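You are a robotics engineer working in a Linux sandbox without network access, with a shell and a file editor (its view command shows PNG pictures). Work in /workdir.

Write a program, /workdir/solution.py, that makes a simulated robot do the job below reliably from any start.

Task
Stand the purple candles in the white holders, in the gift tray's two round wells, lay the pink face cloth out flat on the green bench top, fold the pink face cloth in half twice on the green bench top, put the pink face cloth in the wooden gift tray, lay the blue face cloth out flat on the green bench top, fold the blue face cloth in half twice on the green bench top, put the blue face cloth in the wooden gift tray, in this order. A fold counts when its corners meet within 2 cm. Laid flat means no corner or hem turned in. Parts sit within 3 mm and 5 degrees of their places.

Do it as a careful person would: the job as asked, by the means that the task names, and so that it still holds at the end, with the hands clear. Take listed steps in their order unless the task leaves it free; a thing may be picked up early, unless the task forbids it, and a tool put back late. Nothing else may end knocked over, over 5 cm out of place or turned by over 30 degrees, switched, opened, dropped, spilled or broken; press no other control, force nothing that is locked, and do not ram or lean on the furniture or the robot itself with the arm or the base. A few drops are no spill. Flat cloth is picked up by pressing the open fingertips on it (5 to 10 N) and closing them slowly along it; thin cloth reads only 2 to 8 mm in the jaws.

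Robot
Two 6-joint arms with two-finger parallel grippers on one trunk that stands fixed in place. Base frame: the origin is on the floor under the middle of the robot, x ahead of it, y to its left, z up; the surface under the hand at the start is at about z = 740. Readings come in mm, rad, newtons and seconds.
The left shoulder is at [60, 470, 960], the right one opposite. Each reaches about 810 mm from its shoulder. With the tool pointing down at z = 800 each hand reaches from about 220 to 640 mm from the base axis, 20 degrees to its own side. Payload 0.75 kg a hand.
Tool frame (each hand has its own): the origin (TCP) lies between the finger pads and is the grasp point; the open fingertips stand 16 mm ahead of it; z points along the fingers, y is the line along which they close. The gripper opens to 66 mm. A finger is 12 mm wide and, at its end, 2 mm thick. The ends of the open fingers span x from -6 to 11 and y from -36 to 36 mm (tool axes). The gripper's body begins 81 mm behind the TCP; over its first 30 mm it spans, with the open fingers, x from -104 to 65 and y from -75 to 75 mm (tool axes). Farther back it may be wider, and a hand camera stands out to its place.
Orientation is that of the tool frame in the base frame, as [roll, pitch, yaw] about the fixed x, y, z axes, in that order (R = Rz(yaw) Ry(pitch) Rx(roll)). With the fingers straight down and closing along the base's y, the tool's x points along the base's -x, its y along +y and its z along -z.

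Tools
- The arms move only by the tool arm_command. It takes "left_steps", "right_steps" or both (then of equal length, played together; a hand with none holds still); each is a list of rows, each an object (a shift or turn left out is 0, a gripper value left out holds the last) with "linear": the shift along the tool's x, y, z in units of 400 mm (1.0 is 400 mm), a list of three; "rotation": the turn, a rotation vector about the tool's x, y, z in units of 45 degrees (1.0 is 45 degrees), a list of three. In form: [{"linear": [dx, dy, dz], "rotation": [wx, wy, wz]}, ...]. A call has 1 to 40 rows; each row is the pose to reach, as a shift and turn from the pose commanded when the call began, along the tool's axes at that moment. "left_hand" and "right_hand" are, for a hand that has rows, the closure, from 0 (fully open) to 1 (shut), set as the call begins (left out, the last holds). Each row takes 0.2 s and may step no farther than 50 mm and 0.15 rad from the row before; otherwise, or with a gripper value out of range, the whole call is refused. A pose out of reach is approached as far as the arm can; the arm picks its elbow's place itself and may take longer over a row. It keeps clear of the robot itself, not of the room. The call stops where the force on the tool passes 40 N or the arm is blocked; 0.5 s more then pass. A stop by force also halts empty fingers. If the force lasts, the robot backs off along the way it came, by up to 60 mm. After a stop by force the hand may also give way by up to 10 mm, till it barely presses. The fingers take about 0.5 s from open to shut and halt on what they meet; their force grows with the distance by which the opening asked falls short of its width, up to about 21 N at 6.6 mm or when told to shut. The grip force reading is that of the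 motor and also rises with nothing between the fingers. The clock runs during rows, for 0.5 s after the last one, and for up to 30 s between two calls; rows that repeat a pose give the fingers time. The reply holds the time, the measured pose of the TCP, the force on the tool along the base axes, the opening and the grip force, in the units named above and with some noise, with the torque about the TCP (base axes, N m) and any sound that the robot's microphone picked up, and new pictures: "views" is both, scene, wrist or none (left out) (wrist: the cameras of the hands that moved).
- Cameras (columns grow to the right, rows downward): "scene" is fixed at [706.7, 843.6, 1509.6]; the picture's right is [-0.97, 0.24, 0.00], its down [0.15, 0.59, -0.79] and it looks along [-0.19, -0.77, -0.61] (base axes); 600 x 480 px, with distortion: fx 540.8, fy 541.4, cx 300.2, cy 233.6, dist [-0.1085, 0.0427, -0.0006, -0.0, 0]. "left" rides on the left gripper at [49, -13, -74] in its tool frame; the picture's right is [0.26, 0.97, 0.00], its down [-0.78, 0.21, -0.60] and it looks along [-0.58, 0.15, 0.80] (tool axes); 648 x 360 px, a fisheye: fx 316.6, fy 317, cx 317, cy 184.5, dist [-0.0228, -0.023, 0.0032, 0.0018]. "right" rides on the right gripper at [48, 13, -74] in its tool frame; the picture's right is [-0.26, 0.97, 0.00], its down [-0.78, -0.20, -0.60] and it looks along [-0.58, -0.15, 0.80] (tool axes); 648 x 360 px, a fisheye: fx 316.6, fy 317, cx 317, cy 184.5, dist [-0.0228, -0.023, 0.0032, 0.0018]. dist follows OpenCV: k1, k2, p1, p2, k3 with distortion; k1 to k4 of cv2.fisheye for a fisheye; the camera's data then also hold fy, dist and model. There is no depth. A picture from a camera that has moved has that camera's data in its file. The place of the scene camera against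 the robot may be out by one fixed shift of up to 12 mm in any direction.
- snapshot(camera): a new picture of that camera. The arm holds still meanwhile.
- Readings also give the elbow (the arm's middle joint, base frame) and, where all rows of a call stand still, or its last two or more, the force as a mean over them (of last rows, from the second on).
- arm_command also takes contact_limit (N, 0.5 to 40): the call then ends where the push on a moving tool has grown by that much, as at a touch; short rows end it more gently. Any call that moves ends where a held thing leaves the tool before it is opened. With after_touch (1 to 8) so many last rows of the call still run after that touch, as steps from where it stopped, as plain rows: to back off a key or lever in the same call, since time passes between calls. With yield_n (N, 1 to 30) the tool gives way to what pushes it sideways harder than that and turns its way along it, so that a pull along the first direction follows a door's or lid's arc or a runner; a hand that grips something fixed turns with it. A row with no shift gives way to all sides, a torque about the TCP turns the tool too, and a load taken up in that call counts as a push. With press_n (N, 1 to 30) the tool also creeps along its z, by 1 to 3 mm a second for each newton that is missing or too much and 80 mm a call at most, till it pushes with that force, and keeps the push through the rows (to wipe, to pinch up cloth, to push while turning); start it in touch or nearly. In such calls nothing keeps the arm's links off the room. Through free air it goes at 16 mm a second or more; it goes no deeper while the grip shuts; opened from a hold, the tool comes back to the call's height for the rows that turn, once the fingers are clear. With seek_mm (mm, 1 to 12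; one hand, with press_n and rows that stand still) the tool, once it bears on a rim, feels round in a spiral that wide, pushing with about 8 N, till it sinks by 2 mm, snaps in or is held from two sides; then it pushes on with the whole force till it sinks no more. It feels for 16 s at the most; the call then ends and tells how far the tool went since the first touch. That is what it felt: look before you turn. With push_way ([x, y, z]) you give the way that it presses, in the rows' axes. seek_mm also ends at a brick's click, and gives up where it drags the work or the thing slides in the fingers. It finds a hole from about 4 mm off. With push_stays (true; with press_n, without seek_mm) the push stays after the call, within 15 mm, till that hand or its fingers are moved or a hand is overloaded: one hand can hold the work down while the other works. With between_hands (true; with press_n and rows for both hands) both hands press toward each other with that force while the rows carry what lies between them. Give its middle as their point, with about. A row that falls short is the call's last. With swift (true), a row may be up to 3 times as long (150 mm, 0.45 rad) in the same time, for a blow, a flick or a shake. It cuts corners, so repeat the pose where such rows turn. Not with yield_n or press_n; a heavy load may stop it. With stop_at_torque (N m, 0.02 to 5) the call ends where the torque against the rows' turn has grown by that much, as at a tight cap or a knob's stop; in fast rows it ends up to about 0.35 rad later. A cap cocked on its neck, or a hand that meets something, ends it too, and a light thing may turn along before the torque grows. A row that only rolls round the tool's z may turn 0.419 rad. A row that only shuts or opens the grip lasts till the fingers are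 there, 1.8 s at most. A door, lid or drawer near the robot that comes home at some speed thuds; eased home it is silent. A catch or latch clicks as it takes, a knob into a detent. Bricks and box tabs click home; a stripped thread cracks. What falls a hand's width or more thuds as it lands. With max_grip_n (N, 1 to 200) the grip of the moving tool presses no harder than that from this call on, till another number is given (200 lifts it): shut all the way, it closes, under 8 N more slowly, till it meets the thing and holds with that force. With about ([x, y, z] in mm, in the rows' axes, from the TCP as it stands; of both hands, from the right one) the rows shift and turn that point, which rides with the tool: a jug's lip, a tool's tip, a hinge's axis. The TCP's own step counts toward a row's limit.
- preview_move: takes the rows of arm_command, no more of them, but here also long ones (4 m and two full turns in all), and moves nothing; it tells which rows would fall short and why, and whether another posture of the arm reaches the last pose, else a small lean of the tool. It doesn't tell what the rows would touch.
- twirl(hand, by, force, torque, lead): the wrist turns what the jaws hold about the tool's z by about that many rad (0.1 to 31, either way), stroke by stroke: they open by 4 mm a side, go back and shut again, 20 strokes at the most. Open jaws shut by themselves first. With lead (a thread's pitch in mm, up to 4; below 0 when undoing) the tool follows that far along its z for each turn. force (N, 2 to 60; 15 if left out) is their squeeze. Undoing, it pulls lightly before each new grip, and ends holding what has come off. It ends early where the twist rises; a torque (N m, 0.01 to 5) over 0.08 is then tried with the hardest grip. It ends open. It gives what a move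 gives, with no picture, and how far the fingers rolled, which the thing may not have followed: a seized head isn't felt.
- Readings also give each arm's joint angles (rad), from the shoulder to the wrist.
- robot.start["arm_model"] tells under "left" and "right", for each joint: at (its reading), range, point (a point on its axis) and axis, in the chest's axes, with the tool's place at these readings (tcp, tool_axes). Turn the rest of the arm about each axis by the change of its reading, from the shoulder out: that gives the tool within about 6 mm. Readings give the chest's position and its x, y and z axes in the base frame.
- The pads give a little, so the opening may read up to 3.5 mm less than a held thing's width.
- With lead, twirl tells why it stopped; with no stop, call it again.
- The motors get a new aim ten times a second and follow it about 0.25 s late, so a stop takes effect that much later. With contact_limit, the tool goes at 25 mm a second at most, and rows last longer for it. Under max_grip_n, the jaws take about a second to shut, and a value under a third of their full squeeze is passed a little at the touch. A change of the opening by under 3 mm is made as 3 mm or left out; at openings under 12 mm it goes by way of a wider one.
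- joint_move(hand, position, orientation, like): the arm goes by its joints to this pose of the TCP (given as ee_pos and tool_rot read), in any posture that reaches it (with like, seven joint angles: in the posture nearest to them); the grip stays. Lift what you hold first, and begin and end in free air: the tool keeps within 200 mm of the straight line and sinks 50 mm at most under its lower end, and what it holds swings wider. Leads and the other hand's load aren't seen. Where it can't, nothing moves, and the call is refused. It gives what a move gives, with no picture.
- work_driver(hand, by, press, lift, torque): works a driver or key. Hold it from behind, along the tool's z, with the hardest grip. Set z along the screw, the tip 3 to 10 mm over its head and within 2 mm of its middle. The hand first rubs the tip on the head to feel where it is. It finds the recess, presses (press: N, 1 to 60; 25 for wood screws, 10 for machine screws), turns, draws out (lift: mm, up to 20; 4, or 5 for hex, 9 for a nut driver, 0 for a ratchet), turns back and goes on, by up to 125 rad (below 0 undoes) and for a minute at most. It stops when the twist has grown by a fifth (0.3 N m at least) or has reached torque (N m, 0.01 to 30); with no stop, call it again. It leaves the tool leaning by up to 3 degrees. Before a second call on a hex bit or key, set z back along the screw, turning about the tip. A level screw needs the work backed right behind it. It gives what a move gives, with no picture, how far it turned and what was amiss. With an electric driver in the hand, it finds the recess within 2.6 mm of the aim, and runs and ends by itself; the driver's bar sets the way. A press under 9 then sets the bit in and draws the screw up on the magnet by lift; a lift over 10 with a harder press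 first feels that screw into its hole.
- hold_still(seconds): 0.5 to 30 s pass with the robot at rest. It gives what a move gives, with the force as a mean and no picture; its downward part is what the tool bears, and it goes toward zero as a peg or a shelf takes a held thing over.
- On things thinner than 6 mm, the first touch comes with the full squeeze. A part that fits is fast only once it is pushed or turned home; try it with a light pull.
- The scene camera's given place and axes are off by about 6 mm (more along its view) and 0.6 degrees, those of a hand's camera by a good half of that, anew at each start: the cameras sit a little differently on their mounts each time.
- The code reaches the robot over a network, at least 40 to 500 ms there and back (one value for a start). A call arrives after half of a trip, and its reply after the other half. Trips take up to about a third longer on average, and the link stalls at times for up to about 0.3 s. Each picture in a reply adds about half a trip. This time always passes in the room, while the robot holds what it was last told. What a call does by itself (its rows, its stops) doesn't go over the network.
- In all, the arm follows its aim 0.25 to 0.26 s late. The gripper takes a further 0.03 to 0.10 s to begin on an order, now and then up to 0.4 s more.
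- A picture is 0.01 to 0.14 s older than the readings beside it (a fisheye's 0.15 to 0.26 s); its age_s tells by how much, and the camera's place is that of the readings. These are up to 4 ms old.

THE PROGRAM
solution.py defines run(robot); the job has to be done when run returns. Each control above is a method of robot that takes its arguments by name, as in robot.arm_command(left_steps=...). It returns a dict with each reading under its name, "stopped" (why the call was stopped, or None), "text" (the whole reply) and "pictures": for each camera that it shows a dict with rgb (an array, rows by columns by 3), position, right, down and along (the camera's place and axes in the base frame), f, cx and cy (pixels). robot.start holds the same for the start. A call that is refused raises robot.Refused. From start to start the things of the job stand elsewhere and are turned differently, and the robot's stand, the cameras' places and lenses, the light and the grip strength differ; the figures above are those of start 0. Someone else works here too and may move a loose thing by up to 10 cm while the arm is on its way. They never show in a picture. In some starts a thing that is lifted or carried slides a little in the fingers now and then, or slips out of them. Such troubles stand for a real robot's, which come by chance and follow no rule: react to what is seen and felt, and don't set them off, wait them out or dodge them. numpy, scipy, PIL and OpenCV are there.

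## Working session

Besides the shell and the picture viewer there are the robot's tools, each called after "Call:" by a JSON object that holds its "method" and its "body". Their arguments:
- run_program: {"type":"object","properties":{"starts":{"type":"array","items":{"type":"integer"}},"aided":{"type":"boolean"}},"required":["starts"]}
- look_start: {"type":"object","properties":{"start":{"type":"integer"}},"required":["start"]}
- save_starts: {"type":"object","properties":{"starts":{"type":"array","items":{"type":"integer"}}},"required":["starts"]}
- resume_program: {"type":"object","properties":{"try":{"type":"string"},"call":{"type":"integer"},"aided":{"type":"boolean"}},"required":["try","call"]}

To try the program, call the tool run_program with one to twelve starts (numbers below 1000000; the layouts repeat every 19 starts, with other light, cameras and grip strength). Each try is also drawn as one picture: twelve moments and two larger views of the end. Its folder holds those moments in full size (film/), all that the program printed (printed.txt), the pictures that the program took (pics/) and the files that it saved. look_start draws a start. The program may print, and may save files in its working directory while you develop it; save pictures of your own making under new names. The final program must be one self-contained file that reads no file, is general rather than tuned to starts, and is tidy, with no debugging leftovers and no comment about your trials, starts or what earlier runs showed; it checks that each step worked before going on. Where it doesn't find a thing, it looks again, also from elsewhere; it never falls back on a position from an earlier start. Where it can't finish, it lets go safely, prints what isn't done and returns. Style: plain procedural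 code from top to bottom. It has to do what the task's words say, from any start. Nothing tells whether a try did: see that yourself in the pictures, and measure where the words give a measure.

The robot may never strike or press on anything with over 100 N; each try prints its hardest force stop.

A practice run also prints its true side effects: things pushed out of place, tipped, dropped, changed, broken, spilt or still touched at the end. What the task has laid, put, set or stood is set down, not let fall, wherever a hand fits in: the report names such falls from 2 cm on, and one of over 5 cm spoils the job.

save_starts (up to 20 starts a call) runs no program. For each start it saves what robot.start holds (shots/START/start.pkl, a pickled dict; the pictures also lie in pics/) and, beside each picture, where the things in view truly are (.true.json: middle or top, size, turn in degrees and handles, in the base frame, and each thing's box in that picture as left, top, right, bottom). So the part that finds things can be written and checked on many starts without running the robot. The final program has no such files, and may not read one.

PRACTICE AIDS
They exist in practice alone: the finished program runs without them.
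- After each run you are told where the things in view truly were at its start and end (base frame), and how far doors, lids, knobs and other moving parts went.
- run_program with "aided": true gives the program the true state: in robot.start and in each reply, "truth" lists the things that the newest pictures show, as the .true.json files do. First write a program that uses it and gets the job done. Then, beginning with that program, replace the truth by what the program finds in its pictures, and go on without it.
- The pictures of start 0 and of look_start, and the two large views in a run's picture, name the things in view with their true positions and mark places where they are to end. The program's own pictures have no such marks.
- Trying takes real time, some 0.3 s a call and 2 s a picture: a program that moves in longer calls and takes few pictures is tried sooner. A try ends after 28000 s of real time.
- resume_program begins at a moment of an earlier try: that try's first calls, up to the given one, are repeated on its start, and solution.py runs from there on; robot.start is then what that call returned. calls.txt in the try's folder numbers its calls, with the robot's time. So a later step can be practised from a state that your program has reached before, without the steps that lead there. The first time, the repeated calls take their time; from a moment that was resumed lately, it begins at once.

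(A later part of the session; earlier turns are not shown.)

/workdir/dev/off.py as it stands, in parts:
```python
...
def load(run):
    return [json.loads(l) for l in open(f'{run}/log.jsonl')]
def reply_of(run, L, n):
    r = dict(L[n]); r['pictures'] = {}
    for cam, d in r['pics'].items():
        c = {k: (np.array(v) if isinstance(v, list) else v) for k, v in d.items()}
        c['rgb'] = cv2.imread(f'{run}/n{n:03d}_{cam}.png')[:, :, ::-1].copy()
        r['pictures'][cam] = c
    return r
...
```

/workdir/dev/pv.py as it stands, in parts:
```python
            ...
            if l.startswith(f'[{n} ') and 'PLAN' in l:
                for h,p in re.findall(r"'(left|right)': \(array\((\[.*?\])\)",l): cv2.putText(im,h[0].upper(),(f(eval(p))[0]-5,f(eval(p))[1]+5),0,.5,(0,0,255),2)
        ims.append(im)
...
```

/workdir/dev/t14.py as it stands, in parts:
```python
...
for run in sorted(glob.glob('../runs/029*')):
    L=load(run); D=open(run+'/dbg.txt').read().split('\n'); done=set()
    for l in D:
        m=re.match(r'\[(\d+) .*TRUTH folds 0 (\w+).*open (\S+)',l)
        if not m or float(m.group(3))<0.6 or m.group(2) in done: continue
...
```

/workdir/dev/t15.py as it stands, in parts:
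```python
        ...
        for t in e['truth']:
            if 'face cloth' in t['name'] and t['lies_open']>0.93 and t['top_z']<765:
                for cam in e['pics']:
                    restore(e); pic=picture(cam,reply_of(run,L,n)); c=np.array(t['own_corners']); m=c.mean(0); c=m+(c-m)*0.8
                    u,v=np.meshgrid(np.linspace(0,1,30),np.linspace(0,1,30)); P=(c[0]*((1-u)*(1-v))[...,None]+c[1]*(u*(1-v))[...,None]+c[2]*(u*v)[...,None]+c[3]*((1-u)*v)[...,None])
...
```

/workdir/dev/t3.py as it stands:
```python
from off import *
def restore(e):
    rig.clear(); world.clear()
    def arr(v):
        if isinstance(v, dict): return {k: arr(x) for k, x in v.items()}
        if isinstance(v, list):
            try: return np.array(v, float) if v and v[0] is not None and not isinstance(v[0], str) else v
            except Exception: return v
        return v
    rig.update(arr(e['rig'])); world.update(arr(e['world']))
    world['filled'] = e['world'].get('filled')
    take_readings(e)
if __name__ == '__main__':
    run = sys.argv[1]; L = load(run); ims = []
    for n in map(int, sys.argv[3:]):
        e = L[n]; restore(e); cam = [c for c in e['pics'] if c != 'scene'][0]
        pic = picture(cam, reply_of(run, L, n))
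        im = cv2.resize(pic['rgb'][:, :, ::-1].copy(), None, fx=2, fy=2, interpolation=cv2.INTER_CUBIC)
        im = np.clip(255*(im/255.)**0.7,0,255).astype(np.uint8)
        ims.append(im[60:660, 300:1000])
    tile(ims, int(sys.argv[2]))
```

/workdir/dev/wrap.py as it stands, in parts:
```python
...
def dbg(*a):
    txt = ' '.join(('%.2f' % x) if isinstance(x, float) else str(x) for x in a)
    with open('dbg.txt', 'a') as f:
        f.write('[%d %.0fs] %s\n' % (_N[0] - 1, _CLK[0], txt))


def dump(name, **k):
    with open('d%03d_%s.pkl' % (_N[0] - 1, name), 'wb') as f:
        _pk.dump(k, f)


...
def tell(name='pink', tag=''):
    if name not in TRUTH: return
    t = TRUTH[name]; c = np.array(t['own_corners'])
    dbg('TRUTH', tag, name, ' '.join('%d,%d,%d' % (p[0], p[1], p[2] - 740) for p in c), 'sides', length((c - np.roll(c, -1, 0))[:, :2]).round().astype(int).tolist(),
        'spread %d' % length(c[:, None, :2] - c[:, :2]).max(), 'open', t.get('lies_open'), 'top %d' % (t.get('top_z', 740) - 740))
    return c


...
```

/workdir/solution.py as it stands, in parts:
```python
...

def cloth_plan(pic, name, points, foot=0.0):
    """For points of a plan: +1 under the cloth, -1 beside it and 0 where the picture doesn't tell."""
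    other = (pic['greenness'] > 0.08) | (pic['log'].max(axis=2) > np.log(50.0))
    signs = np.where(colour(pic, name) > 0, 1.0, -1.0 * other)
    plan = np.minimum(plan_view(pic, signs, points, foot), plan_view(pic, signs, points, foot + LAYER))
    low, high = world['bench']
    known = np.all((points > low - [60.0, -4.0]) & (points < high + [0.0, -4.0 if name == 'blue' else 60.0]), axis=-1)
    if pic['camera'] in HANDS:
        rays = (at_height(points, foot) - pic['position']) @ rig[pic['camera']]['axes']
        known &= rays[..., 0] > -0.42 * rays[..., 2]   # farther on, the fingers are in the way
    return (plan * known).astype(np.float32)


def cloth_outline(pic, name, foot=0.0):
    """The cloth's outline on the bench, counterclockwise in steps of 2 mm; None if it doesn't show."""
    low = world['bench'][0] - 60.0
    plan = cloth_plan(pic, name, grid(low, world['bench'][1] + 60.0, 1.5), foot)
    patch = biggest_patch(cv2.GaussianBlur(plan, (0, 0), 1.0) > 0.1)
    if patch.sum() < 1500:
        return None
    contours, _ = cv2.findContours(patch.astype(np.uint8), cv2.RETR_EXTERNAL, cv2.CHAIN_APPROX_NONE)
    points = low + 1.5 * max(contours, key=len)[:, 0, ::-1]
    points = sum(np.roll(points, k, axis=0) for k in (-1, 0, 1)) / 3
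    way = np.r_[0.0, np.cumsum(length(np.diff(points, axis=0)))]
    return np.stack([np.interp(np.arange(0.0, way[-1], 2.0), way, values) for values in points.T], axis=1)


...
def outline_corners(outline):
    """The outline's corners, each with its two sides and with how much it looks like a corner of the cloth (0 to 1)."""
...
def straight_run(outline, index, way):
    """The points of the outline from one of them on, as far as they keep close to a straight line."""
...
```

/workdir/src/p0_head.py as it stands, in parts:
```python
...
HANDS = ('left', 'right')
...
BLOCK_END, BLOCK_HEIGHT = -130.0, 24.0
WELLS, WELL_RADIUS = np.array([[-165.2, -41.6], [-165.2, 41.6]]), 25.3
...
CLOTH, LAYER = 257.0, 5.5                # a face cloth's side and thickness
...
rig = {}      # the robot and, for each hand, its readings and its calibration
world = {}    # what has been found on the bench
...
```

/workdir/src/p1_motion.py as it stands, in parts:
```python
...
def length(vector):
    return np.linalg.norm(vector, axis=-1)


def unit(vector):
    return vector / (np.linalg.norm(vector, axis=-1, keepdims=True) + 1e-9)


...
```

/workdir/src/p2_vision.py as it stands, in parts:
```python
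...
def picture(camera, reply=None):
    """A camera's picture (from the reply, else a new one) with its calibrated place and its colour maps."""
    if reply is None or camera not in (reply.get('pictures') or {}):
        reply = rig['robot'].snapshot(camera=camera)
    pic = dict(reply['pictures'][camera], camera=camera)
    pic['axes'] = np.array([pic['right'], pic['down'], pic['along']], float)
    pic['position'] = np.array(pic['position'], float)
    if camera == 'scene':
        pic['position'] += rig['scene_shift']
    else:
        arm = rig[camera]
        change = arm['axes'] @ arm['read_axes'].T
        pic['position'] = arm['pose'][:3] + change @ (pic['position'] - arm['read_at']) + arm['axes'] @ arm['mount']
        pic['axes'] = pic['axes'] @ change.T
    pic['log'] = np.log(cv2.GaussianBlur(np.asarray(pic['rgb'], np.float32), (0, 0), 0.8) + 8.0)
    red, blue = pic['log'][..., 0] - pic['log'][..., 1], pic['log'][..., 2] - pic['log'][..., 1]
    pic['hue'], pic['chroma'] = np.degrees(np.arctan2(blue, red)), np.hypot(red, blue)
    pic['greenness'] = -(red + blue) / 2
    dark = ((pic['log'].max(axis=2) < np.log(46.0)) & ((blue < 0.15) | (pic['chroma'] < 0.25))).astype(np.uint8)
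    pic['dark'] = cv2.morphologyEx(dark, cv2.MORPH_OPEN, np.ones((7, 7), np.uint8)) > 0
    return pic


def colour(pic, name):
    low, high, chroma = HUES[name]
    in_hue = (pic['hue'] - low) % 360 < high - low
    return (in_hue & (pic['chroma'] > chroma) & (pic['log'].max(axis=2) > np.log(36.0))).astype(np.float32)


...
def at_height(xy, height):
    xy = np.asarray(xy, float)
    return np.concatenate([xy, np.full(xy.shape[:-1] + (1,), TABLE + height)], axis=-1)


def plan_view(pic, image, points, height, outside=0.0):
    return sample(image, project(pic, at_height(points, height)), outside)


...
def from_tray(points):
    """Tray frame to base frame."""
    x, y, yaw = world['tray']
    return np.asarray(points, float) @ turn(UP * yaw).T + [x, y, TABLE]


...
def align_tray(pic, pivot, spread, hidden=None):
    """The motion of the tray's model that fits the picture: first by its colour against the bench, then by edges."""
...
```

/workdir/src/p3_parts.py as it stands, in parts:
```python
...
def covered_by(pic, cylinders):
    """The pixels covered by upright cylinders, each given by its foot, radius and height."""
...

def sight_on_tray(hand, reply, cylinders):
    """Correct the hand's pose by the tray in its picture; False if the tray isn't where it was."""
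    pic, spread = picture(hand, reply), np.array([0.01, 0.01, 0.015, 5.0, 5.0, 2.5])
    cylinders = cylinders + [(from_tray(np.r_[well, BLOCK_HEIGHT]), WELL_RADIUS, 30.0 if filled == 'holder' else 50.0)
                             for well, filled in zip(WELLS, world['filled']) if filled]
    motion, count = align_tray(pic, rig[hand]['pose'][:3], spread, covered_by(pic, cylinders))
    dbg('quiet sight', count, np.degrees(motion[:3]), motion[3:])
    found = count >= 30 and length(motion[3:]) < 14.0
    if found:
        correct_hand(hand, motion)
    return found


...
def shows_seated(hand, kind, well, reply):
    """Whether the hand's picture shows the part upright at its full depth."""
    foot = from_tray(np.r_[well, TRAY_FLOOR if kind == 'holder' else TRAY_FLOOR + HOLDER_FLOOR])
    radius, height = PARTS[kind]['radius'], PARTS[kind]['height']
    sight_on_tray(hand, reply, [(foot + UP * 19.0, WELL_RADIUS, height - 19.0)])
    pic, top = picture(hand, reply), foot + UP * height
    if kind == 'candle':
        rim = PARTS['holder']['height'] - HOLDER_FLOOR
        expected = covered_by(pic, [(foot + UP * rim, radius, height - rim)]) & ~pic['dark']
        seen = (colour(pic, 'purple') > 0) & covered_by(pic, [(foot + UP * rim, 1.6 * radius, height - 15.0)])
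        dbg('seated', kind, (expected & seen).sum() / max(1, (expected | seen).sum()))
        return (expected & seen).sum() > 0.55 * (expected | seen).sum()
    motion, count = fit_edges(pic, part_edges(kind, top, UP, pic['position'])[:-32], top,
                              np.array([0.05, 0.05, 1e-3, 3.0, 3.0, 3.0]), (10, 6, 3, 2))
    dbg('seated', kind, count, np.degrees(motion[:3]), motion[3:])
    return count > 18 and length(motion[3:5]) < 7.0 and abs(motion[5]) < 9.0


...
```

```bash
cd /workdir; python3 - <<'E'
import json
for s in range(19):
    T=json.load(open(f'shots/{s}/pics/000_scene.true.json'))['things']
    print(s,[(t['top'][:2],t['size']) for t in T if t['name']=='green bench top'],end='; ')
E
python3 - <<'E'
import re
p='/workdir/src/p4_seecloth.py'; s=open(p).read()
old=s[s.index('def cloth_plan'):s.index('def cloth_outline')]
new='''def cloth_colour(pic, name):
    """Where the picture has the cloth's colour, which fades toward white in bright light."""
    red, blue = pic['red'], pic['blue']
    faded = (red < -0.02) & (blue > 0.1) if name == 'blue' else (red > 0.03) & (blue > -0.04) & (blue < 0.14 + 0.3 * red)
    return (colour(pic, name) > 0) | (faded & (pic['log'].max(axis=2) > np.log(140.0)))


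def cloth_plan(pic, name, points, foot=0.0):
    """For points of a plan: +1 under the cloth, -1 beside it and 0 where the picture doesn't tell."""
    other = (pic['greenness'] > 0.08) | (pic['log'].max(axis=2) > np.log(50.0))
    signs = np.where(cloth_colour(pic, name), 1.0, -1.0 * other) * ~covered_by(pic, filled_wells())
    plan = np.minimum(plan_view(pic, signs, points, foot), plan_view(pic, signs, points, foot + LAYER))
    low, high = world['bench']
    known = np.all((points > low - [60.0, -4.0]) & (points < high + [0.0, -4.0 if name == 'blue' else 60.0]), axis=-1)
    if pic['camera'] in HANDS:
        rays = (at_height(points, foot) - pic['position']) @ rig[pic['camera']]['axes']
        known &= rays[..., 0] > -0.42 * rays[..., 2]   # farther on, the fingers are in the way
    return (plan * known).astype(np.float32)


'''
open(p,'w').write(s.replace(old,new))
p='/workdir/src/p2_vision.py'; s=open(p).read()
s=s.replace("""    pic['hue'], pic['chroma'] = np.degrees(np.arctan2(blue, red)), np.hypot(red, blue)
    pic['greenness'] = -(red + blue) / 2
""","""    pic.update(red=red, blue=blue, hue=np.degrees(np.arctan2(blue, red)), chroma=np.hypot(red, blue),
               greenness=-(red + blue) / 2)
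""")
open(p,'w').write(s)
p='/workdir/src/p3_parts.py'; s=open(p).read()
s=s.replace('''def sight_on_tray(hand''','''def filled_wells():
    return [(from_tray(np.r_[well, BLOCK_HEIGHT]), WELL_RADIUS, 30.0 if filled == 'holder' else 50.0)
            for well, filled in zip(WELLS, world['filled']) if filled]


def sight_on_tray(hand''')
s=s.replace('''    cylinders = cylinders + [(from_tray(np.r_[well, BLOCK_HEIGHT]), WELL_RADIUS, 30.0 if filled == 'holder' else 50.0)
                             for well, filled in zip(WELLS, world['filled']) if filled]
    motion, count = align_tray(pic, rig[hand]['pose'][:3], spread, covered_by(pic, cylinders))
''','''    motion, count = align_tray(pic, rig[hand]['pose'][:3], spread, covered_by(pic, cylinders + filled_wells()))
''')
open(p,'w').write(s)
E
cd dev; cat > t17.py <<'E'
from t3 import *
import re
S=[]
for run in sorted(glob.glob('../runs/029_*')):
    L=load(run); D=open(run+'/dbg.txt').read().split('\n'); last=None; prev=None
    ns=[(int(l[1:].split()[0]),l.split()[5]) for l in D if 'TRUTH folds 0' in l]
    for k,(n,name) in enumerate(ns):
        if 'scene' not in L[n]['pics']: continue
        restore(L[n]); pic=picture('scene',reply_of(run,L,n)); o=cloth_outline(pic,name)
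        if o is None: continue
        t=[t for t in L[n]['truth'] if t['name'].startswith(name+' face')][0]
        # what came before: hands' positions at the last opening
        m=ns[k-1][0] if k and ns[k-1][1]==name else None; kind='start'; rel=[]
        if m is not None:
            carried=[j for j in range(m,n) if any(0.8<L[j].get(h+'_width',66)<22 and L[j][h+'_ee_pos'][2]>900 for h in HANDS)]
            if carried:
                j=max(j for j in range(m,n) if any(0.8<L[j].get(h+'_width',66)<22 for h in HANDS))
                rel=[np.array(L[j][h+'_ee_pos'][:2]) for h in HANDS if 0.8<L[j].get(h+'_width',66)<22]
                kind='L' if len(rel)==1 else 'LR'
            else: kind='same'
        plan=[l for l in D if l.startswith(f'[{n} ') and 'PLAN' in l]
        holds=[np.array(eval(p)) for h,p in re.findall(r"'(left|right)': \(array\((\[.*?\])\)",plan[0])] if plan else []
        W=[float(l.split()[-1]) for l in D if 'pinched' in l and 'TRUTH' not in l and n<int(l[1:].split()[0])<(ns[k+1][0] if k+1<len(ns) else 999)][:len(holds)]
        S.append(dict(run=run,n=n,name=name,o=o,true=np.array(t['own_corners']),open=t['lies_open'],kind=kind,rel=rel,holds=holds,W=W,cam=pic['position']))
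pickle.dump(S,open('states.pkl','wb')); print(len(S))
for a,b in zip(S,S[1:]):
    if a['run']==b['run'] and a['name']==b['name'] and a['holds']:
        print(a['run'][-7:],a['n'],a['kind'],'%.2f'%a['open'],'->','%.2f'%b['open'],b['kind'],[int(length(a['true'][:,:2]-h).min()) for h in a['holds']],a['W'],end=' | ')
        if S.index(a)%2: print()
E
sed -i 's/if S.index(a)%2: print()/print()/; s/,end=. | .)/,end="")/' t17.py; python3 t17.py | cut -c4- | paste - - | column -t -s$'\t' | cut -c1-170
```

```text
0 [([599.0, -5.0], [820.0, 680.0])]; 1 [([599.0, -5.0], [820.0, 680.0])]; 2 [([599.0, 95.0], [820.0, 680.0])]; 3 [([599.0, -5.0], [820.0, 680.0])]; 4 [([599.0, 95.0], [820.0, 680.0])]; 5 [([599.0, -5.0], [820.0, 680.0])]; 6 [([599.0, -5.0], [820.0, 680.0])]; 7 [([599.0, -5.0], [820.0, 680.0])]; 8 [([599.0, 95.0], [820.0, 680.0])]; 9 [([599.0, 95.0], [820.0, 680.0])]; 10 [([599.0, 45.0], [820.0, 680.0])]; 11 [([599.0, -5.0], [820.0, 680.0])]; 12 [([599.0, -55.0], [820.0, 680.0])]; 13 [([599.0, -5.0], [820.0, 680.0])]; 14 [([599.0, -5.0], [820.0, 680.0])]; 15 [([599.0, -5.0], [820.0, 680.0])]; 16 [([599.0, 95.0], [820.0, 680.0])]; 17 [([599.0, -5.0], [820.0, 680.0])]; 18 [([599.0, -5.0], [820.0, 680.0])]; bash: column: command not found
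```

```bash
cd /workdir/dev; python3 t17.py | cut -c4- | awk '{printf "%-62s%s", $0, (NR%3?"":"\n")}'
```

```text
                                                              art0 115 start 0.44 -> 0.46 L [6] [6.0]                       art0 125 L 0.46 -> 0.45 same [8, 5] [2.4, 0.0]                
art0 133 same 0.45 -> 0.47 L [29] [3.6]                       art0 143 L 0.47 -> 1.00 LR [4, 4] [2.7, 3.3]                  art0 195 start 0.20 -> 0.20 same [26] []                      
art0 198 same 0.20 -> 0.29 L [35] [3.9]                       art0 207 L 0.29 -> 0.45 L [18] [2.7]                          art0 217 L 0.45 -> 0.44 same [43, 5] [0.0, 2.7]               
art0 225 same 0.44 -> 0.56 L [5] [5.7]                        art0 235 L 0.56 -> 0.67 L [6, 4] [3.0, 2.1]                   art0 249 L 0.67 -> 0.83 LR [47, 4] [5.7, 6.0]                 
art0 260 LR 0.83 -> 0.83 same [4, 4] []                       art0 262 same 0.83 -> 0.95 LR [34, 5] [3.0, 3.3]              art0 273 LR 0.95 -> 1.00 LR [6, 5] [2.7, 3.9]                 
art1 90 start 0.40 -> 0.52 L [12] [3.0]                       art1 100 L 0.52 -> 1.00 LR [4, 2] [2.7, 2.4]                  art1 152 start 0.25 -> 0.35 L [40] [7.8]                      
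art1 162 L 0.35 -> 0.58 LR [77, 59] [4.5, 4.2]                art1 173 LR 0.58 -> 0.58 same [2, 1] []                       art1 176 same 0.58 -> 0.58 same [3, 2] []                     
art1 179 same 0.58 -> 0.51 L [3] [4.0]                        art1 189 L 0.51 -> 0.75 LR [4, 51] [5.0, 5.0]                 art1 200 LR 0.75 -> 0.79 LR [2, 66] [4.2, 4.2]                
art1 211 LR 0.79 -> 1.00 LR [1, 70] [2.6, 2.9]                rt11 116 start 0.41 -> 0.41 same [93, 87] []                  rt11 119 same 0.41 -> 0.51 L [6] [2.6]                        
rt11 129 L 0.51 -> 0.91 LR [5, 62] [2.2, 3.7]                 rt11 140 LR 0.91 -> 0.93 same [2, 6] [2.2, 0.0]               rt11 148 same 0.93 -> 1.00 LR [6, 8] [3.3, 2.2]               
rt11 200 start 0.20 -> 0.36 L [27] [3.3]                      rt11 210 L 0.36 -> 0.36 LR [104, 34] [2.6, 4.8]               rt11 221 LR 0.36 -> 0.40 LR [28, 40] [4.4, 4.1]               
rt11 232 LR 0.40 -> 0.44 LR [104, 49] [4.4, 2.6]              rt11 243 LR 0.44 -> 0.43 LR [101, 42] [3.7, 3.0]              rt11 254 LR 0.43 -> 0.42 LR [95, 43] [4.4, 3.3]               
rt11 265 LR 0.42 -> 0.43 same [6] [0.0]                       rt11 273 same 0.43 -> 0.43 same [77, 6] [0.0, 1.5]            rt11 281 same 0.43 -> 0.44 same [49] [0.0]                    
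rt11 289 same 0.44 -> 0.45 L [7] [2.6]                        rt11 299 L 0.45 -> 0.67 LR [73, 80] [3.7, 3.3]                rt11 310 LR 0.67 -> 1.00 LR [6, 11] [2.6, 3.0]                
rt12 90 start 0.44 -> 0.34 L [0] [2.8]                        rt12 100 L 0.34 -> 0.34 same [7, 47] [2.4, 0.0]               rt12 108 same 0.34 -> 0.42 L [68] [4.5]                       
rt12 118 L 0.42 -> 0.42 same [68, 26] []                      rt12 120 same 0.42 -> 0.52 L [2] [3.8]                        rt12 130 L 0.52 -> 0.52 same [24, 69] []                      
rt12 133 same 0.52 -> 0.52 same [3, 35] []                    rt12 135 same 0.52 -> 0.71 L [15] [2.8]                       rt12 145 L 0.71 -> 0.97 LR [7, 6] [2.8, 2.4]                  
rt12 178 LR 0.54 -> 0.96 LR [10, 17] [4.9, 2.1]               rt12 189 LR 0.96 -> 0.79 LR [100, 4] [2.8, 2.8]               art4 203 start 0.43 -> 0.60 L [10] [2.5]                      
art4 213 L 0.60 -> 0.76 LR [86, 8] [3.2, 3.2]                 art4 224 LR 0.76 -> 1.00 LR [20, 15] [2.5, 1.8]               art4 235 LR 1.00 -> 1.00 LR [13, 29] [3.4, 3.1]               
art4 246 LR 1.00 -> 1.00 LR [10, 10] [4.0, 2.3]               art4 266 same 1.00 -> 1.00 LR [12, 12] [2.4, 2.8]             art4 277 LR 1.00 -> 1.00 LR [16, 6] [2.4, 1.6]                
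art4 288 LR 1.00 -> 1.00 same [8] []                          art4 290 same 1.00 -> 1.00 LR [9, 18] [2.8, 2.6]              art4 301 LR 1.00 -> 0.99 same [19, 9] [0.0, 3.5]              
art4 309 same 0.99 -> 0.99 same [14] []                       art4 311 same 0.99 -> 0.99 same [12, 27] []                   art5 98 start 0.43 -> 0.43 L [65] [3.2]                       
art5 108 L 0.43 -> 0.43 same [104] [0.0]                      art5 116 same 0.43 -> 0.65 LR [48, 65] [4.2, 3.8]             art5 127 LR 0.65 -> 0.67 LR [33, 114] [4.2, 4.2]              
art5 138 LR 0.67 -> 0.66 LR [31, 109] [4.4, 4.6]              art5 149 LR 0.66 -> 0.67 LR [49, 115] [4.2, 4.0]              art5 160 LR 0.67 -> 0.51 L [36] [3.0]                         
art5 170 L 0.51 -> 0.41 L [76] [4.9]                          art5 180 L 0.41 -> 0.41 same [18, 7] []                       art5 182 same 0.41 -> 0.49 L [5] [2.5]                        
art5 192 L 0.49 -> 0.41 L [7] [4.6]                           art5 202 L 0.41 -> 0.41 same [3] [3.8]                        art5 211 same 0.41 -> 0.44 L [2] [3.2]                        
art6 110 start 0.43 -> 0.51 L [4] [3.9]                       art6 120 L 0.51 -> 0.92 LR [5, 55] [2.2, 2.5]                 art6 131 LR 0.92 -> 1.00 LR [4, 4] [2.5, 2.5]                 
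art6 183 start 0.21 -> 0.39 L [18] [4.5]                      art6 193 L 0.39 -> 0.40 same [89, 2] [4.5, 0.0]               art6 201 same 0.40 -> 0.42 L [90] [2.5]                       
art6 211 L 0.42 -> 0.42 same [93, 93] []                      art6 213 same 0.42 -> 0.89 LR [98, 53] [3.9, 3.9]             art6 224 LR 0.89 -> 1.00 LR [5, 5] [3.6, 1.7]                 
art7 103 start 0.41 -> 0.46 L [13] [2.9]                      art7 113 L 0.46 -> 0.98 LR [4, 8] [2.5, 1.8]                  art7 165 start 0.30 -> 0.33 L [46] [4.0]                      
art7 175 L 0.33 -> 0.33 same [2] [2.2]                        art7 184 same 0.33 -> 0.33 same [2] [2.2]                     art7 193 same 0.33 -> 0.68 L [6, 4] [2.2, 1.4]                
art7 208 L 0.68 -> 1.00 LR [2, 1] [2.5, 2.5]                  art8 124 start 0.44 -> 0.54 L [60] [3.4]                      art8 134 L 0.54 -> 0.63 LR [81, 114] [5.9, 2.2]               
art8 145 LR 0.63 -> 0.99 LR [11, 5] [2.5, 2.5]                art8 193 LR 0.33 -> 0.57 L [7] [3.6]                          art8 203 L 0.57 -> 0.70 LR [105, 17] [3.4, 8.4]               
art8 214 LR 0.70 -> 0.48 L [8, 12] [2.2, 1.4]                 art8 228 L 0.48 -> 0.49 same [10, 18] [0.0, 0.0]              art8 236 same 0.49 -> 0.73 L [9] [2.5]                        
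art8 246 L 0.73 -> 0.73 same [54, 5] [0.0, 2.5]               art8 254 same 0.73 -> 0.79 LR [12, 22] [2.8, 2.2]             art9 177 start 0.41 -> 0.42 same [2] [0.0]                    
art9 185 same 0.42 -> 0.58 L [1] [7.2]                        art9 195 L 0.58 -> 0.58 same [103, 33] []                     art9 197 same 0.58 -> 0.46 L [4] [5.6]                        
art9 207 L 0.46 -> 0.46 same [78, 6] []                       art9 209 same 0.46 -> 0.46 same [78, 6] []                    art9 211 same 0.46 -> 0.64 L [4] [5.6]                        
art9 221 L 0.64 -> 0.57 L [2] [4.0]                           art9 231 L 0.57 -> 0.30 L [6, 2] [4.4, 2.8]                   art9 246 L 0.30 -> 0.68 LR [60, 74] [4.6, 3.6]                
art9 257 LR 0.68 -> 0.69 same [33] [0.0]                      art9 265 same 0.69 -> 0.56 L [35] [2.8]                       art9 275 L 0.56 -> 1.00 LR [2, 2] [2.8, 1.8]                  
```

```bash
cd /workdir/dev; cat > t18.py <<'E'
from t3 import *
S=pickle.load(open('states.pkl','rb')); R=[]
for i,s in enumerate(S):
    if s['kind']=='same' or s['open']>0.95: continue
    o=s['o']; C=outline_corners(o); m=o.mean(0)
    for c in C:
        d=length(s['true'][:,:2]-c['place']).min()
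        rel=min([length(c['place']-r) for r in s['rel']],default=999)
        far=0
        if s['rel']:
            r=np.mean(s['rel'],0); far=length(c['place']-r)/length(o-r).max()
        ang=np.arccos(c['sides'][0][0]@c['sides'][1][0])
        runs=[length(straight_run(o,c['index'],w)[-1]-c['place']) for w in (1,-1)]
        R.append((s['kind'],d<16,c['merit'],rel,far,np.degrees(ang),min(runs),max(runs),unit(c['place']-m)@unit(s['cam'][:2]-m),length(c['place']-m)/length(o-m).max()))
K=np.array([r[0] for r in R]); A=np.array([r[1:] for r in R],float)
def show(name,col,bins,mask):
    print(name.ljust(14),' '.join('%s:%d/%d'%(b,A[mask&(A[:,col]>=a)&(A[:,col]<b),0].sum(),(mask&(A[:,col]>=a)&(A[:,col]<b)).sum()) for a,b in zip(bins,bins[1:])))
for k in ('start','L','LR'):
    m=K==k; print(k,A[m,0].sum(),m.sum())
    show('merit',1,[0,.2,.4,.6,.8,.9,1.1],m); g=m&(A[:,1]>.35)
    if k!='start': show('rel',2,[0,50,100,1000],g); show('far',3,[0,.3,.5,.7,.85,.97,1.1],g)
    show('angle',4,[0,50,65,80,95,110,125,180],g); show('minrun',5,[0,30,50,80,120,400],g); show('maxrun',6,[0,60,100,150,220,400],g); show('camera',7,[-1.1,-.5,0,.5,1.1],g); show('out',8,[0,.6,.75,.9,1.1],g)
E
python3 t18.py
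```

```text
start 21.0 80
merit          0.2:3/21 0.4:3/21 0.6:1/6 0.8:0/7 0.9:2/6 1.1:12/19
angle          50:0/0 65:0/1 80:2/6 95:11/20 110:1/7 125:3/9 180:0/0
minrun         30:0/1 50:4/11 80:9/21 120:4/8 400:0/2
maxrun         60:1/4 100:8/16 150:7/19 220:1/4 400:0/0
camera         -0.5:4/20 0:2/3 0.5:1/3 1.1:10/17
out            0.6:0/0 0.75:4/8 0.9:1/6 1.1:12/29
L 80.0 204
merit          0.2:4/51 0.4:4/32 0.6:6/16 0.8:12/27 0.9:9/18 1.1:45/60
rel            50:22/37 100:4/5 1000:46/85
far            0.3:25/41 0.5:3/6 0.7:5/11 0.85:10/11 0.97:7/17 1.1:22/41
angle          50:2/3 65:3/9 80:5/12 95:37/55 110:24/41 125:1/7 180:0/0
minrun         30:0/2 50:15/29 80:29/54 120:19/28 400:9/14
maxrun         60:1/5 100:18/33 150:20/39 220:20/30 400:13/20
camera         -0.5:29/62 0:5/8 0.5:8/10 1.1:30/47
out            0.6:2/4 0.75:13/20 0.9:14/25 1.1:43/78
LR 57.0 127
merit          0.2:3/20 0.4:4/12 0.6:3/16 0.8:11/26 0.9:5/13 1.1:31/40
rel            50:12/36 100:9/14 1000:29/45
far            0.3:3/3 0.5:8/13 0.7:4/13 0.85:5/16 0.97:6/14 1.1:24/36
angle          50:0/1 65:1/2 80:2/8 95:24/39 110:22/40 125:1/5 180:0/0
minrun         30:0/0 50:6/15 80:5/18 120:5/12 400:34/50
maxrun         60:4/4 100:5/13 150:5/16 220:9/22 400:27/40
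camera         -0.5:18/34 0:6/15 0.5:7/10 1.1:19/36
out            0.6:0/0 0.75:0/3 0.9:11/21 1.1:39/71
```

```bash
cd /workdir/dev; cat lg.py; python3 lg.py 029_start7 126 135 b | cut -c1-200;  python3 lg.py 029_start0 286 295 b blue| cut -c1-200; python3 lg.py 029_start11 161 170 b | cut -c1-200
```

```text
"""lg.py RUN first last [hand] [name]: calls with the true corners"""
import json,glob,sys
run=glob.glob(f'/workdir/runs/{sys.argv[1]}*')[0]; a,b=int(sys.argv[2]),int(sys.argv[3]); name=sys.argv[5] if len(sys.argv)>5 else 'pink'
L=[json.loads(l) for l in open(run+'/log.jsonl')]; last=None
for n,e in list(enumerate(L))[a:b+1]:
    c=[t['own_corners'] for t in e.get('truth') or [] if t['name'].startswith(name)]
    s=' '.join('%d,%d,%d'%(p[0],p[1],p[2]-740) for p in c[0]) if c else ''
    hs=[h for h in ('left','right') if h+'_steps' in e['kw'] and (len(sys.argv)<5 or sys.argv[4] in (h[0],'b'))]
    print(n,'P%g'%e['kw']['press_n'] if 'press_n' in e['kw'] else '', ' '.join('%s %d,%d,%.0f W%.1f'%(h[0],*(e[h+'_ee_pos'][:2]),e[h+'_ee_pos'][2]-740,e[h+'_width']) for h in hs), '|', s if s!=last else '='); last=s
126  l 550,89,58 W30.2 r 548,-151,63 W29.5 | 548,100,6 552,-157,3 302,-161,6 292,88,9
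127  l 546,61,18 W30.2 r 544,-139,18 W29.5 | 553,97,7 552,-157,3 302,-161,6 295,92,9
128 P6.5 l 549,60,17 W30.6 r 545,-138,17 W29.9 | 555,95,8 552,-157,4 302,-161,6 298,94,9
129 P6.5 l 550,58,18 W3.2 r 545,-137,17 W2.5 | 550,90,3 552,-153,1 328,-158,5 338,99,9
130  l 565,61,22 W3.2 r 563,-138,22 W2.5 | 566,92,5 569,-154,6 337,-161,5 339,96,9
131  l 395,44,68 W3.2 r 394,-150,75 W2.5 | 391,81,60 399,-168,59 332,-161,5 340,96,9
132  l 382,42,28 W3.2 r 370,-155,33 W2.5 | 374,74,29 374,-174,17 316,-157,5 342,97,10
133  l 377,42,22 W30.2 r 365,-158,28 W29.5 | 370,74,45 368,-179,12 314,-157,5 341,97,9
134  l 376,42,70 W30.2 r 366,-160,75 W29.5 | 329,77,11 315,-171,15 315,-159,4 336,97,8
135  l 239,433,284 W30.2 r 240,-433,266 W29.5 | =
286  l 517,100,64 W30.3 r 542,-143,59 W29.7 | 516,104,15 264,81,11 286,-169,9 538,-148,9
287  l 511,86,20 W30.3 r 533,-132,17 W29.7 | 514,105,9 264,81,11 286,-169,9 538,-148,9
288 P6.5 l 513,85,20 W30.6 r 534,-132,17 W30.0 | 515,104,10 264,81,11 286,-169,9 538,-148,9
289 P6.5 l 512,83,20 W6.9 r 533,-129,17 W3.0 | 518,102,10 287,87,11 298,-167,8 534,-140,16
290  l 531,85,23 W3.6 r 550,-127,19 W2.7 | 529,104,16 302,90,11 308,-164,8 551,-139,18
291  l 352,63,76 W3.6 r 374,-153,71 W2.7 | 346,82,70 302,90,11 308,-164,8 373,-163,71
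292  l 334,57,32 W3.6 r 324,-154,28 W2.7 | 329,76,27 302,90,11 306,-163,8 323,-163,28
293  l 334,56,32 W29.7 r 324,-153,28 W29.7 | 316,75,36 301,90,11 306,-164,8 317,-172,11
294  l 334,58,71 W29.7 r 324,-155,74 W29.7 | 292,77,7 302,90,11 306,-164,8 317,-172,11
295  l 243,447,277 W29.7 r 249,-450,264 W29.7 | =
161  l 555,73,60 W29.6 r 546,-178,68 W30.0 | 300,75,7 288,-175,7 544,-193,3 556,65,3
162  l 554,55,21 W30.0 r 544,-170,26 W30.3 | 302,77,6 288,-175,7 544,-193,3 560,63,3
163 P6.5 l 556,52,18 W30.0 r 545,-169,26 W30.3 | 305,79,6 289,-176,7 545,-192,3 562,60,3
164 P6.5 l 556,50,18 W2.2 r 545,-167,25 W3.0 | 317,77,6 307,-181,7 541,-182,13 555,50,1
165  l 567,49,18 W1.9 r 562,-171,28 W3.0 | 326,70,5 326,-187,7 558,-186,15 568,49,1
166  l 403,49,74 W1.5 r 389,-169,80 W3.0 | 327,70,5 326,-187,7 387,-187,72 404,48,56
167  l 347,42,32 W1.5 r 351,-173,37 W3.0 | 320,69,7 322,-188,7 349,-192,29 348,41,14
168  l 346,43,29 W30.3 r 350,-174,35 W30.0 | 319,69,4 322,-188,7 335,-195,33 342,46,27
169  l 345,43,75 W30.3 r 351,-173,84 W30.0 | 319,69,5 322,-188,6 324,-197,19 304,46,14
170  l 245,452,269 W30.3 r 244,-455,274 W30.0 | =
```

```bash
cd /workdir; python3 - <<'E'
import json,glob
for r in sorted(glob.glob('runs/029_*')):
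    L=[json.loads(l) for l in open(r+'/log.jsonl')]
    D=[int(l[1:].split()[0]) for l in open(r+'/dbg.txt') if 'CANDLES DONE' in l]
    n=D[0] if D else len(L)-1
    print(r[5:], 'candles robot %.0f real %.0f | rest robot %.0f real %.0f'%(L[n]['clock'],L[n]['real'],L[-1]['clock']-L[n]['clock'],L[-1]['real']-L[n]['real']))
E
cat dev/x_mid.py | head -60; df -h /workdir | tail -1; du -sh runs
```

```text
029_start0 candles robot 204 real 378 | rest robot 570 real 1130
029_start1 candles robot 147 real 280 | rest robot 432 real 982
029_start11 candles robot 215 real 348 | rest robot 640 real 1262
029_start12 candles robot 159 real 274 | rest robot 336 real 723
029_start14 candles robot 250 real 419 | rest robot 0 real 0
029_start15 candles robot 95 real 168 | rest robot 0 real 0
029_start4 candles robot 334 real 552 | rest robot 289 real 533
029_start5 candles robot 168 real 309 | rest robot 337 real 719
029_start6 candles robot 187 real 334 | rest robot 438 real 999
029_start7 candles robot 172 real 297 | rest robot 404 real 897
029_start8 candles robot 212 real 371 | rest robot 408 real 853
029_start9 candles robot 305 real 508 | rest robot 348 real 612
MOVES = 7


def take_ridge(poses, opening, force=7.0):
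    hands = list(poses)
    move({hand: [raised(hand, 30.0)] + [shifted(pose, UP * height) for height in (30.0, 12.0, 0.0)] for hand, pose in poses.items()},
         speed=[120.0, 140.0, 100.0, 40.0], grip=opening)
    stay(hands, 6, **pressing(hands, force))
    heights = {hand: tip_of(rig[hand]['pose'])[2] - TABLE for hand in hands}
    tell('pink', 'pressed')
    stay(hands, 5, grip=0.0, **pressing(hands, force))
    for hand in hands: dbg('ridge', hand, poses[hand], 'z %.1f' % heights[hand], tip_of(rig[hand]['pose']) - tip_of(poses[hand]), 'W', rig[hand]['width'])
    tell('pink', 'shut')
    return holding(hands)


DRAPE = [(215.0, 135.0, 0.0), (150.0, 100.0, 0.1), (95.0, 68.0, 0.35), (45.0, 38.0, 0.6), (0.0, 14.0, 0.7)]


def fold_once(name, shape):
    holds = {hand: corner_of(shape, -1, SIDE[hand], 30.0) for hand in HANDS}
    poses = pinch_poses(holds)
    for look in (FAR_LOOK, NEAR_LOOK):
        if not look_at_holds(name, holds, poses, look):
            return False
    dbg('near corners', [h['place'] for h in holds.values()])
    for hold in holds.values():
        hold['place'] = hold['place'] + (shape['sides'][0] / 2 - 3.0) * shape['axes'][0]
    if not take_ridge(pinch_poses(holds), 52.0):
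        return False
    line = tip_of(rig['left']['pose']) - tip_of(rig['right']['pose'])
    across = 50.0

    def station(back, height, roll):
        return {hand: rolled_pose(hand, at_height([355.0 + back, across + SIDE[hand] * length(line) / 2], height), -SIDE[hand] * np.pi / 2,
                                  0.3 if hand == 'left' else 0.45, np.array([roll, 0.0])) for hand in HANDS}
    for s in DRAPE: dbg('reach', [(in_reach(h, p), can_take(h, p)) for h, p in station(*s).items()])
    carry([{hand: raised(hand, 140.0) for hand in HANDS}], speed=130.0, rest=2, views='both'); tell(name, 'hung')
    dbg('W', [rig[h]['width'] for h in HANDS])
    carry([station(*DRAPE[0])], speed=130.0, rest=2); tell(name, 'start')
    carry([station(*s) for s in DRAPE[1:]], speed=120.0, rest=1, views='both'); tell(name, 'down')
    dbg('W', [rig[h]['width'] for h in HANDS], [tip_of(rig[h]['pose']) for h in HANDS])
    stay(HANDS, 2, grip=30.0); tell(name, 'open')
    move({hand: [backed(rig[hand]['pose'], 35.0), shifted(backed(rig[hand]['pose'], 35.0), UP * 40.0)] for hand in HANDS}, speed=100.0)
    return True


def fold_again(name, shape):
    hand, hold = 'left', other_side(corner_of(shape, -1, 1, 60.0))
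    yaw = bearing(shape['axes'][0])
    view = {hand: pose_at(hand, at_height(hold['place'], 0.0), yaw)}
    if not all(look_at_holds(name, {hand: hold}, view, look) for look in (FAR_LOOK, NEAR_LOOK)):
        return False
    middle = hold['place'] + shape['sides'] / 2 * [1, -1] @ shape['axes']
    dbg('corner', hold['place'], 'middle', middle)
    if not take_ridge({hand: pose_at(hand, at_height(middle, 0.0), yaw)}, 66.0, 8.0):
        return False

    def station(back, height, roll):
        return {hand: rolled_pose(hand, at_height([380.0, 210.0 - back], height + 4.0), 0.0, 0.0, np.array([0.0, -roll]))}
/dev/vda        252G  3.7G   78G   5% /
2.2G	runs
```

```bash
cd /workdir; for r in $(grep -l "ridge" runs/*/dbg.txt); do echo $r; grep -E "ridge|TRUTH" $r | cut -c1-170 | head -24; done
```

```text
runs/025_start2/dbg.txt
[2 286s] TRUTH  pink [[545, -62, 743], [287, -75, 746], [280, 182, 752], [530, 192, 750]] sides [258.0, 257.0, 250.0, 255.0] {'top_z': 752.0, 'lies_open': 1.0}
[6 299s] TRUTH pressed pink [[545, -62, 743], [288, -75, 747], [281, 182, 752], [530, 192, 750]] sides [257.0, 257.0, 249.0, 255.0] {'top_z': 752.0, 'lies_open': 1.0}
[7 301s] ridge left [411.9 153.8 756.3  -1.5   0.   -0.2] z 4.0 [ 1.6 -0.4  3.9] W 7.80
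[7 301s] ridge right [416.3 -40.6 756.3   1.6  -0.    0.2] z 0.9 [ 2.9 -0.7  0.8] W 7.70
[7 301s] TRUTH shut pink [[524, -63, 743], [310, -75, 746], [302, 182, 752], [508, 190, 750]] sides [214.0, 257.0, 206.0, 254.0] {'top_z': 763.0, 'lies_open': 0.86}
[8 304s] TRUTH hung pink [[437, -64, 773], [404, -68, 759], [399, 188, 761], [420, 182, 770]] sides [36.0, 256.0, 24.0, 247.0] {'top_z': 887.0, 'lies_open': 0.12}
[9 306s] TRUTH start pink [[573, -63, 799], [530, -64, 781], [548, 171, 758], [567, 164, 769]] sides [47.0, 237.0, 23.0, 229.0] {'top_z': 911.0, 'lies_open': 0.15}
[10 310s] TRUTH down pink [[462, -76, 749], [469, -77, 743], [459, 179, 743], [448, 173, 757]] sides [9.0, 256.0, 19.0, 250.0] {'top_z': 790.0, 'lies_open': 0.47}
[11 311s] TRUTH open pink [[461, -75, 749], [468, -77, 743], [459, 179, 743], [449, 174, 757]] sides [9.0, 256.0, 18.0, 249.0] {'top_z': 789.0, 'lies_open': 0.5}
[13 319s] TRUTH  pink [[461, -75, 749], [468, -77, 743], [459, 179, 743], [449, 174, 757]] sides [9.0, 256.0, 18.0, 249.0] {'top_z': 757.0, 'lies_open': 0.52}
[17 329s] TRUTH pressed pink [[461, -77, 749], [468, -78, 743], [460, 179, 743], [449, 173, 757]] sides [9.0, 257.0, 19.0, 250.0] {'top_z': 757.0, 'lies_open': 0.52}
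[18 332s] ridge left [408.4  46.9 756.    0.    0.    0. ] z 5.2 [ 2.9 -2.   5.3] W 8.30
[18 332s] TRUTH shut pink [[464, -55, 749], [472, -58, 743], [462, 154, 743], [452, 148, 757]] sides [10.0, 212.0, 18.0, 204.0] {'top_z': 780.0, 'lies_open': 0.41}
[19 335s] TRUTH hung pink [[467, 27, 784], [464, 41, 767], [466, 51, 770], [457, 69, 781]] sides [22.0, 11.0, 23.0, 43.0] {'top_z': 904.0, 'lies_open': 0.11}
[20 336s] TRUTH start pink [[441, -15, 787], [438, -3, 770], [440, 5, 773], [431, 22, 784]] sides [21.0, 9.0, 22.0, 38.0] {'top_z': 907.0, 'lies_open': 0.11}
[21 340s] TRUTH down pink [[446, 125, 755], [447, 113, 747], [448, 122, 743], [436, 151, 742]] sides [14.0, 10.0, 31.0, 31.0] {'top_z': 783.0, 'lies_open': 0.26}
[22 342s] TRUTH open pink [[446, 124, 755], [447, 113, 747], [448, 122, 743], [436, 150, 742]] sides [14.0, 10.0, 30.0, 31.0] {'top_z': 776.0, 'lies_open': 0.27}
[24 346s] TRUTH  pink [[446, 124, 755], [447, 113, 747], [448, 122, 743], [436, 150, 742]] sides [14.0, 10.0, 30.0, 31.0] {'top_z': 774.0, 'lies_open': 0.28}
```

```bash
cd /workdir; ls -la --time-style=full-iso dev/p5_midlift.bak dev/x_mid.py | cut -c30-; for r in runs/01[6-9]* runs/02[0-8]*; do echo "== $r $(stat -c %y $r | cut -c12-16) $(wc -l < $r/dbg.txt) $(ls $r | grep -c py)"; done; grep -n "def \|\"\"\"" dev/p5_midlift.bak | sed -n 20,60p
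```

```text
7 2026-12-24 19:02:03.538489976 +0000 dev/p5_midlift.bak
6 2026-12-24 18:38:58.167004444 +0000 dev/x_mid.py
== runs/016_start2 17:08 16 1
== runs/017_start2 17:15 12 1
== runs/018_start2 17:20 20 1
== runs/019_start2 17:24 16 1
== runs/020_start2 17:30 26 1
== runs/021_start2 17:39 22 1
== runs/022_start2 17:45 25 1
== runs/023_start2 17:53 32 1
== runs/024_start2 18:21 73 1
== runs/025_start2 18:35 44 1
== runs/026_start2 18:48 32 1
== runs/027_start2 18:59 33 1
== runs/028_start2 19:08 40 1
93:    """Press the open fingertips on the bench or the cloth; gives the height of each hand's lower fingertip."""
101:def pinch(poses, opening):
102:    """Pinch up cloth; False if a hand comes away empty."""
116:def scoop(hand, name, corner, lean, depth, thickness):
117:    """Grip all layers of a folded cloth's side edge near a far corner; False if the hand comes away empty.
120:    """
127:    def jaws(share):
147:def drag_out(hand):
148:    """Let the cloth hang from one hand, and draw it out along the bench in front of the robot."""
161:def facing_pair(middle, height, spacing):
162:    """Poses of both hands that hold a hem across the robot's front."""
168:def lay_down(holds):
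169:    """Let the cloth hang between both hands, and lay it down from the far side toward the robot."""
187:def hem_holds(outline, corners):
188:    """Pairs of holds along a stretch of the outline that begins at a corner, each with its merit."""
205:def spread_out(name, pic, outline, both_hands, missed):
206:    """One move toward a flat cloth: lay it down by a hem if both hands can take one, else draw it out by a corner."""
231:def near_corners(shape):
235:def fold_once(name, shape):
236:    """Lift the cloth by its middle line with both hands and lay it down doubled; False if that went wrong."""
246:    def station(x, height, roll, across):
263:def fold_again(name, shape):
264:    """Draw the strip to the left and turn its left half over like a page; False if that went wrong."""
273:    def page(place, height, roll, axis):
295:    def station(share, height, roll):
312:def put_in_tray(name, shape):
313:    """Carry the folded cloth by its open edge and lay it in the tray; False if it didn't get there."""
317:    def station(across, height, roll, lean):
321:    def reaches(lean):
340:def has_shape(shape, folds):
341:    """Whether the outline is that of a cloth that lies flat (0 folds) or is neatly folded once or twice."""
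346:def lies_in_tray(name, pic):
356:def free_hands():
357:    """After a move that went wrong: lay down what still hangs from a hand, and open both."""
367:def pack_cloth(name):
368:    """Lay a cloth out flat, fold it twice and put it in the tray; a look after each move tells what comes next."""
```

```bash
cd /workdir; sed -n 60,100p dev/x_mid.py; for r in runs/02[2-4]* runs/026*; do echo "== $r"; grep -E "TRUTH|pinched|scoop" $r/dbg.txt | sed 's/sides.*lies_open/ /' | cut -c1-150 | head -22; done
```

```text
        return {hand: rolled_pose(hand, at_height([380.0, 210.0 - back], height + 4.0), 0.0, 0.0, np.array([0.0, -roll]))}
    for s in DRAPE: dbg('reach', [(in_reach(h, p), can_take(h, p)) for h, p in station(*s).items()])
    carry([{hand: raised(hand, 145.0)}], speed=130.0, rest=2, views='both'); tell(name, 'hung')
    dbg('W', rig[hand]['width'])
    carry([station(*DRAPE[0])], speed=130.0, rest=2); tell(name, 'start')
    carry([station(*s) for s in DRAPE[1:]], speed=120.0, rest=1, views='both'); tell(name, 'down')
    dbg('W', rig[hand]['width'], tip_of(rig[hand]['pose']))
    stay([hand], 2, grip=36.0); tell(name, 'open')
    go(hand, backed(rig[hand]['pose'], 35.0), shifted(backed(rig[hand]['pose'], 35.0), UP * 40.0), speed=100.0)
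    return True


def run(robot):
    resume(robot)
    for step in (fold_once, fold_again, None):
        pic = picture('scene', park(views='scene'))
        tell('pink')
        shape = rectangle(cloth_outline(pic, 'pink'))
        dbg('SHAPE', shape['sides'], 'misfit %.0f' % shape['misfit'], shape['middle'])
        if step is None or not step('pink', shape):
            break
== runs/022_start2
[2 351s] TRUTH  pink [[297, 304, 753], [287, 294, 759], [285, 290, 747], [292, 294, 750]]  ': 0.27}
[10 367s] TRUTH up pink [[306, 297, 788], [291, 283, 816], [289, 286, 783], [295, 290, 790]]  ': 0.23}
[13 372s] TRUTH let go pink [[298, 309, 748], [284, 299, 760], [286, 295, 746], [292, 299, 749]]  ': 0.26}
[20 385s] TRUTH up pink [[302, 293, 788], [286, 283, 810], [285, 288, 773], [293, 282, 790]]  ': 0.23}
[23 390s] TRUTH let go pink [[296, 302, 747], [283, 291, 759], [285, 283, 745], [292, 288, 749]]  ': 0.27}
[29 402s] TRUTH up pink [[304, 288, 785], [292, 276, 823], [282, 298, 748], [297, 283, 794]]  ': 0.24}
[32 411s] TRUTH let go pink [[300, 315, 744], [286, 308, 756], [276, 287, 749], [292, 297, 747]]  ': 0.28}
== runs/023_start2
[2 313s] TRUTH  pink [[311, -68, 754], [303, -72, 746], [293, 184, 751], [298, 182, 756]]  ': 0.52}
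[10 329s] TRUTH lifted pink [[311, -69, 754], [303, -72, 746], [292, 178, 757], [292, 168, 776]]  ': 0.49}
[11 332s] TRUTH dragged pink [[293, 107, 754], [285, 102, 746], [317, 356, 757], [319, 353, 772]]  ': 0.5}
[12 335s] TRUTH apex pink [[293, 107, 754], [285, 103, 746], [297, 234, 829], [299, 224, 836]]  ': 0.35}
[13 338s] TRUTH near pink [[293, 107, 754], [285, 103, 746], [291, 173, 799], [295, 157, 795]]  ': 0.31}
[14 340s] TRUTH down pink [[293, 106, 753], [285, 102, 746], [284, 132, 762], [287, 119, 761]]  ': 0.28}
[16 344s] TRUTH let go pink [[293, 106, 751], [285, 102, 745], [280, 135, 754], [287, 118, 754]]  ': 0.28}
[17 348s] TRUTH fold 2 pink [[293, 106, 751], [285, 102, 745], [280, 135, 754], [287, 118, 754]]  ': 0.28}
[25 366s] TRUTH lifted pink [[288, 108, 761], [282, 105, 749], [276, 136, 754], [282, 120, 758]]  ': 0.27}
[26 368s] TRUTH up pink [[291, 95, 884], [297, 75, 862], [255, 151, 754], [284, 105, 884]]  ': 0.18}
[27 373s] TRUTH over pink [[560, -191, 906], [570, -214, 882], [521, -126, 778], [553, -181, 906]]  ': 0.19}
[28 376s] TRUTH half pink [[560, -226, 823], [567, -253, 804], [514, -142, 750], [554, -216, 821]]  ': 0.27}
[29 378s] TRUTH down pink [[562, -254, 775], [563, -270, 776], [514, -142, 749], [557, -242, 782]]  ': 0.3}
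[30 380s] TRUTH open pink [[557, -259, 778], [557, -274, 779], [514, -143, 749], [555, -243, 787]]  ': 0.31}
[31 383s] TRUTH let go pink [[554, -264, 778], [552, -275, 779], [514, -144, 749], [554, -247, 783]]  ': 0.31}
[32 386s] TRUTH packed pink [[554, -264, 778], [552, -275, 779], [514, -144, 749], [554, -247, 783]]  ': 0.31}
== runs/024_start2
[2 253s] TRUTH folds 0 pink [[377, 185, 743], [349, -8, 750], [523, 122, 743], [396, 344, 743]]  ': 0.77}
[7 268s] pinched left [503.5 112.2 756.2  -2.7  -0.1  -0. ] z 7.0 [ 1.5 -2.3  7.8] W 4.30
[7 268s] pinched right [360.4   4.8 755.6   0.7   0.4   0.3] z 3.9 [0.3 6.1 3.7] W 2.30
[13 285s] TRUTH folds 0 pink [[544, -76, 743], [290, -73, 748], [287, 174, 748], [541, 179, 751]]  ': 1.0}
[18 298s] pinched left [542.1 155.8 756.3  -1.6  -0.   -0.2] z 3.8 [-0.9 -4.   4.2] W 3.20
[18 298s] pinched right [539.1 -55.8 755.6   1.6   0.    0.5] z 0.8 [1.6 6.  0.5] W 3.40
[23 316s] TRUTH folds 1 pink [[292, -71, 743], [321, -79, 743], [304, 176, 743], [280, 177, 747]]  ': 0.55}
[32 335s] scooped left z 2.3 depth 25.8 W 4.00
[38 352s] TRUTH folds 2 pink [[284, 97, 743], [312, 85, 743], [273, 252, 743], [281, 100, 752]]  ': 0.37}
[43 366s] pinched left [337.8 262.9 756.3  -0.7   0.2  -0.2] z 2.4 [0.2 1.1 2.1] W 4.30
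[43 366s] pinched right [415.8  95.1 755.3   1.3   0.1   0.5] z 3.2 [2.  8.3 2.8] W 3.60
[49 383s] TRUTH folds 0 pink [[400, -94, 778], [395, -9, 748], [266, 195, 750], [508, 110, 744]]  ': 0.71}
[51 394s] TRUTH folds 0 pink [[400, -94, 778], [395, -9, 748], [266, 195, 750], [508, 110, 744]]  ': 0.71}
[56 408s] pinched left [289.5 139.5 756.2  -1.6  -0.   -0.3] z 0.7 [2.9 0.5 0.9] W 4.70
[56 408s] pinched right [296.1 -51.2 756.2   1.4   0.    0.1] z 2.2 [1.2 0.8 2.2] W 4.50
[62 425s] TRUTH folds 0 pink [[413, -92, 773], [389, -15, 749], [281, 200, 747], [510, 90, 743]]  ': 0.71}
[67 437s] pinched left [497.2  94.7 756.   -0.5  -0.    0. ] z -1.9 [-2.8 -3.6 -1.1] W 2.70
== runs/026_start2
```

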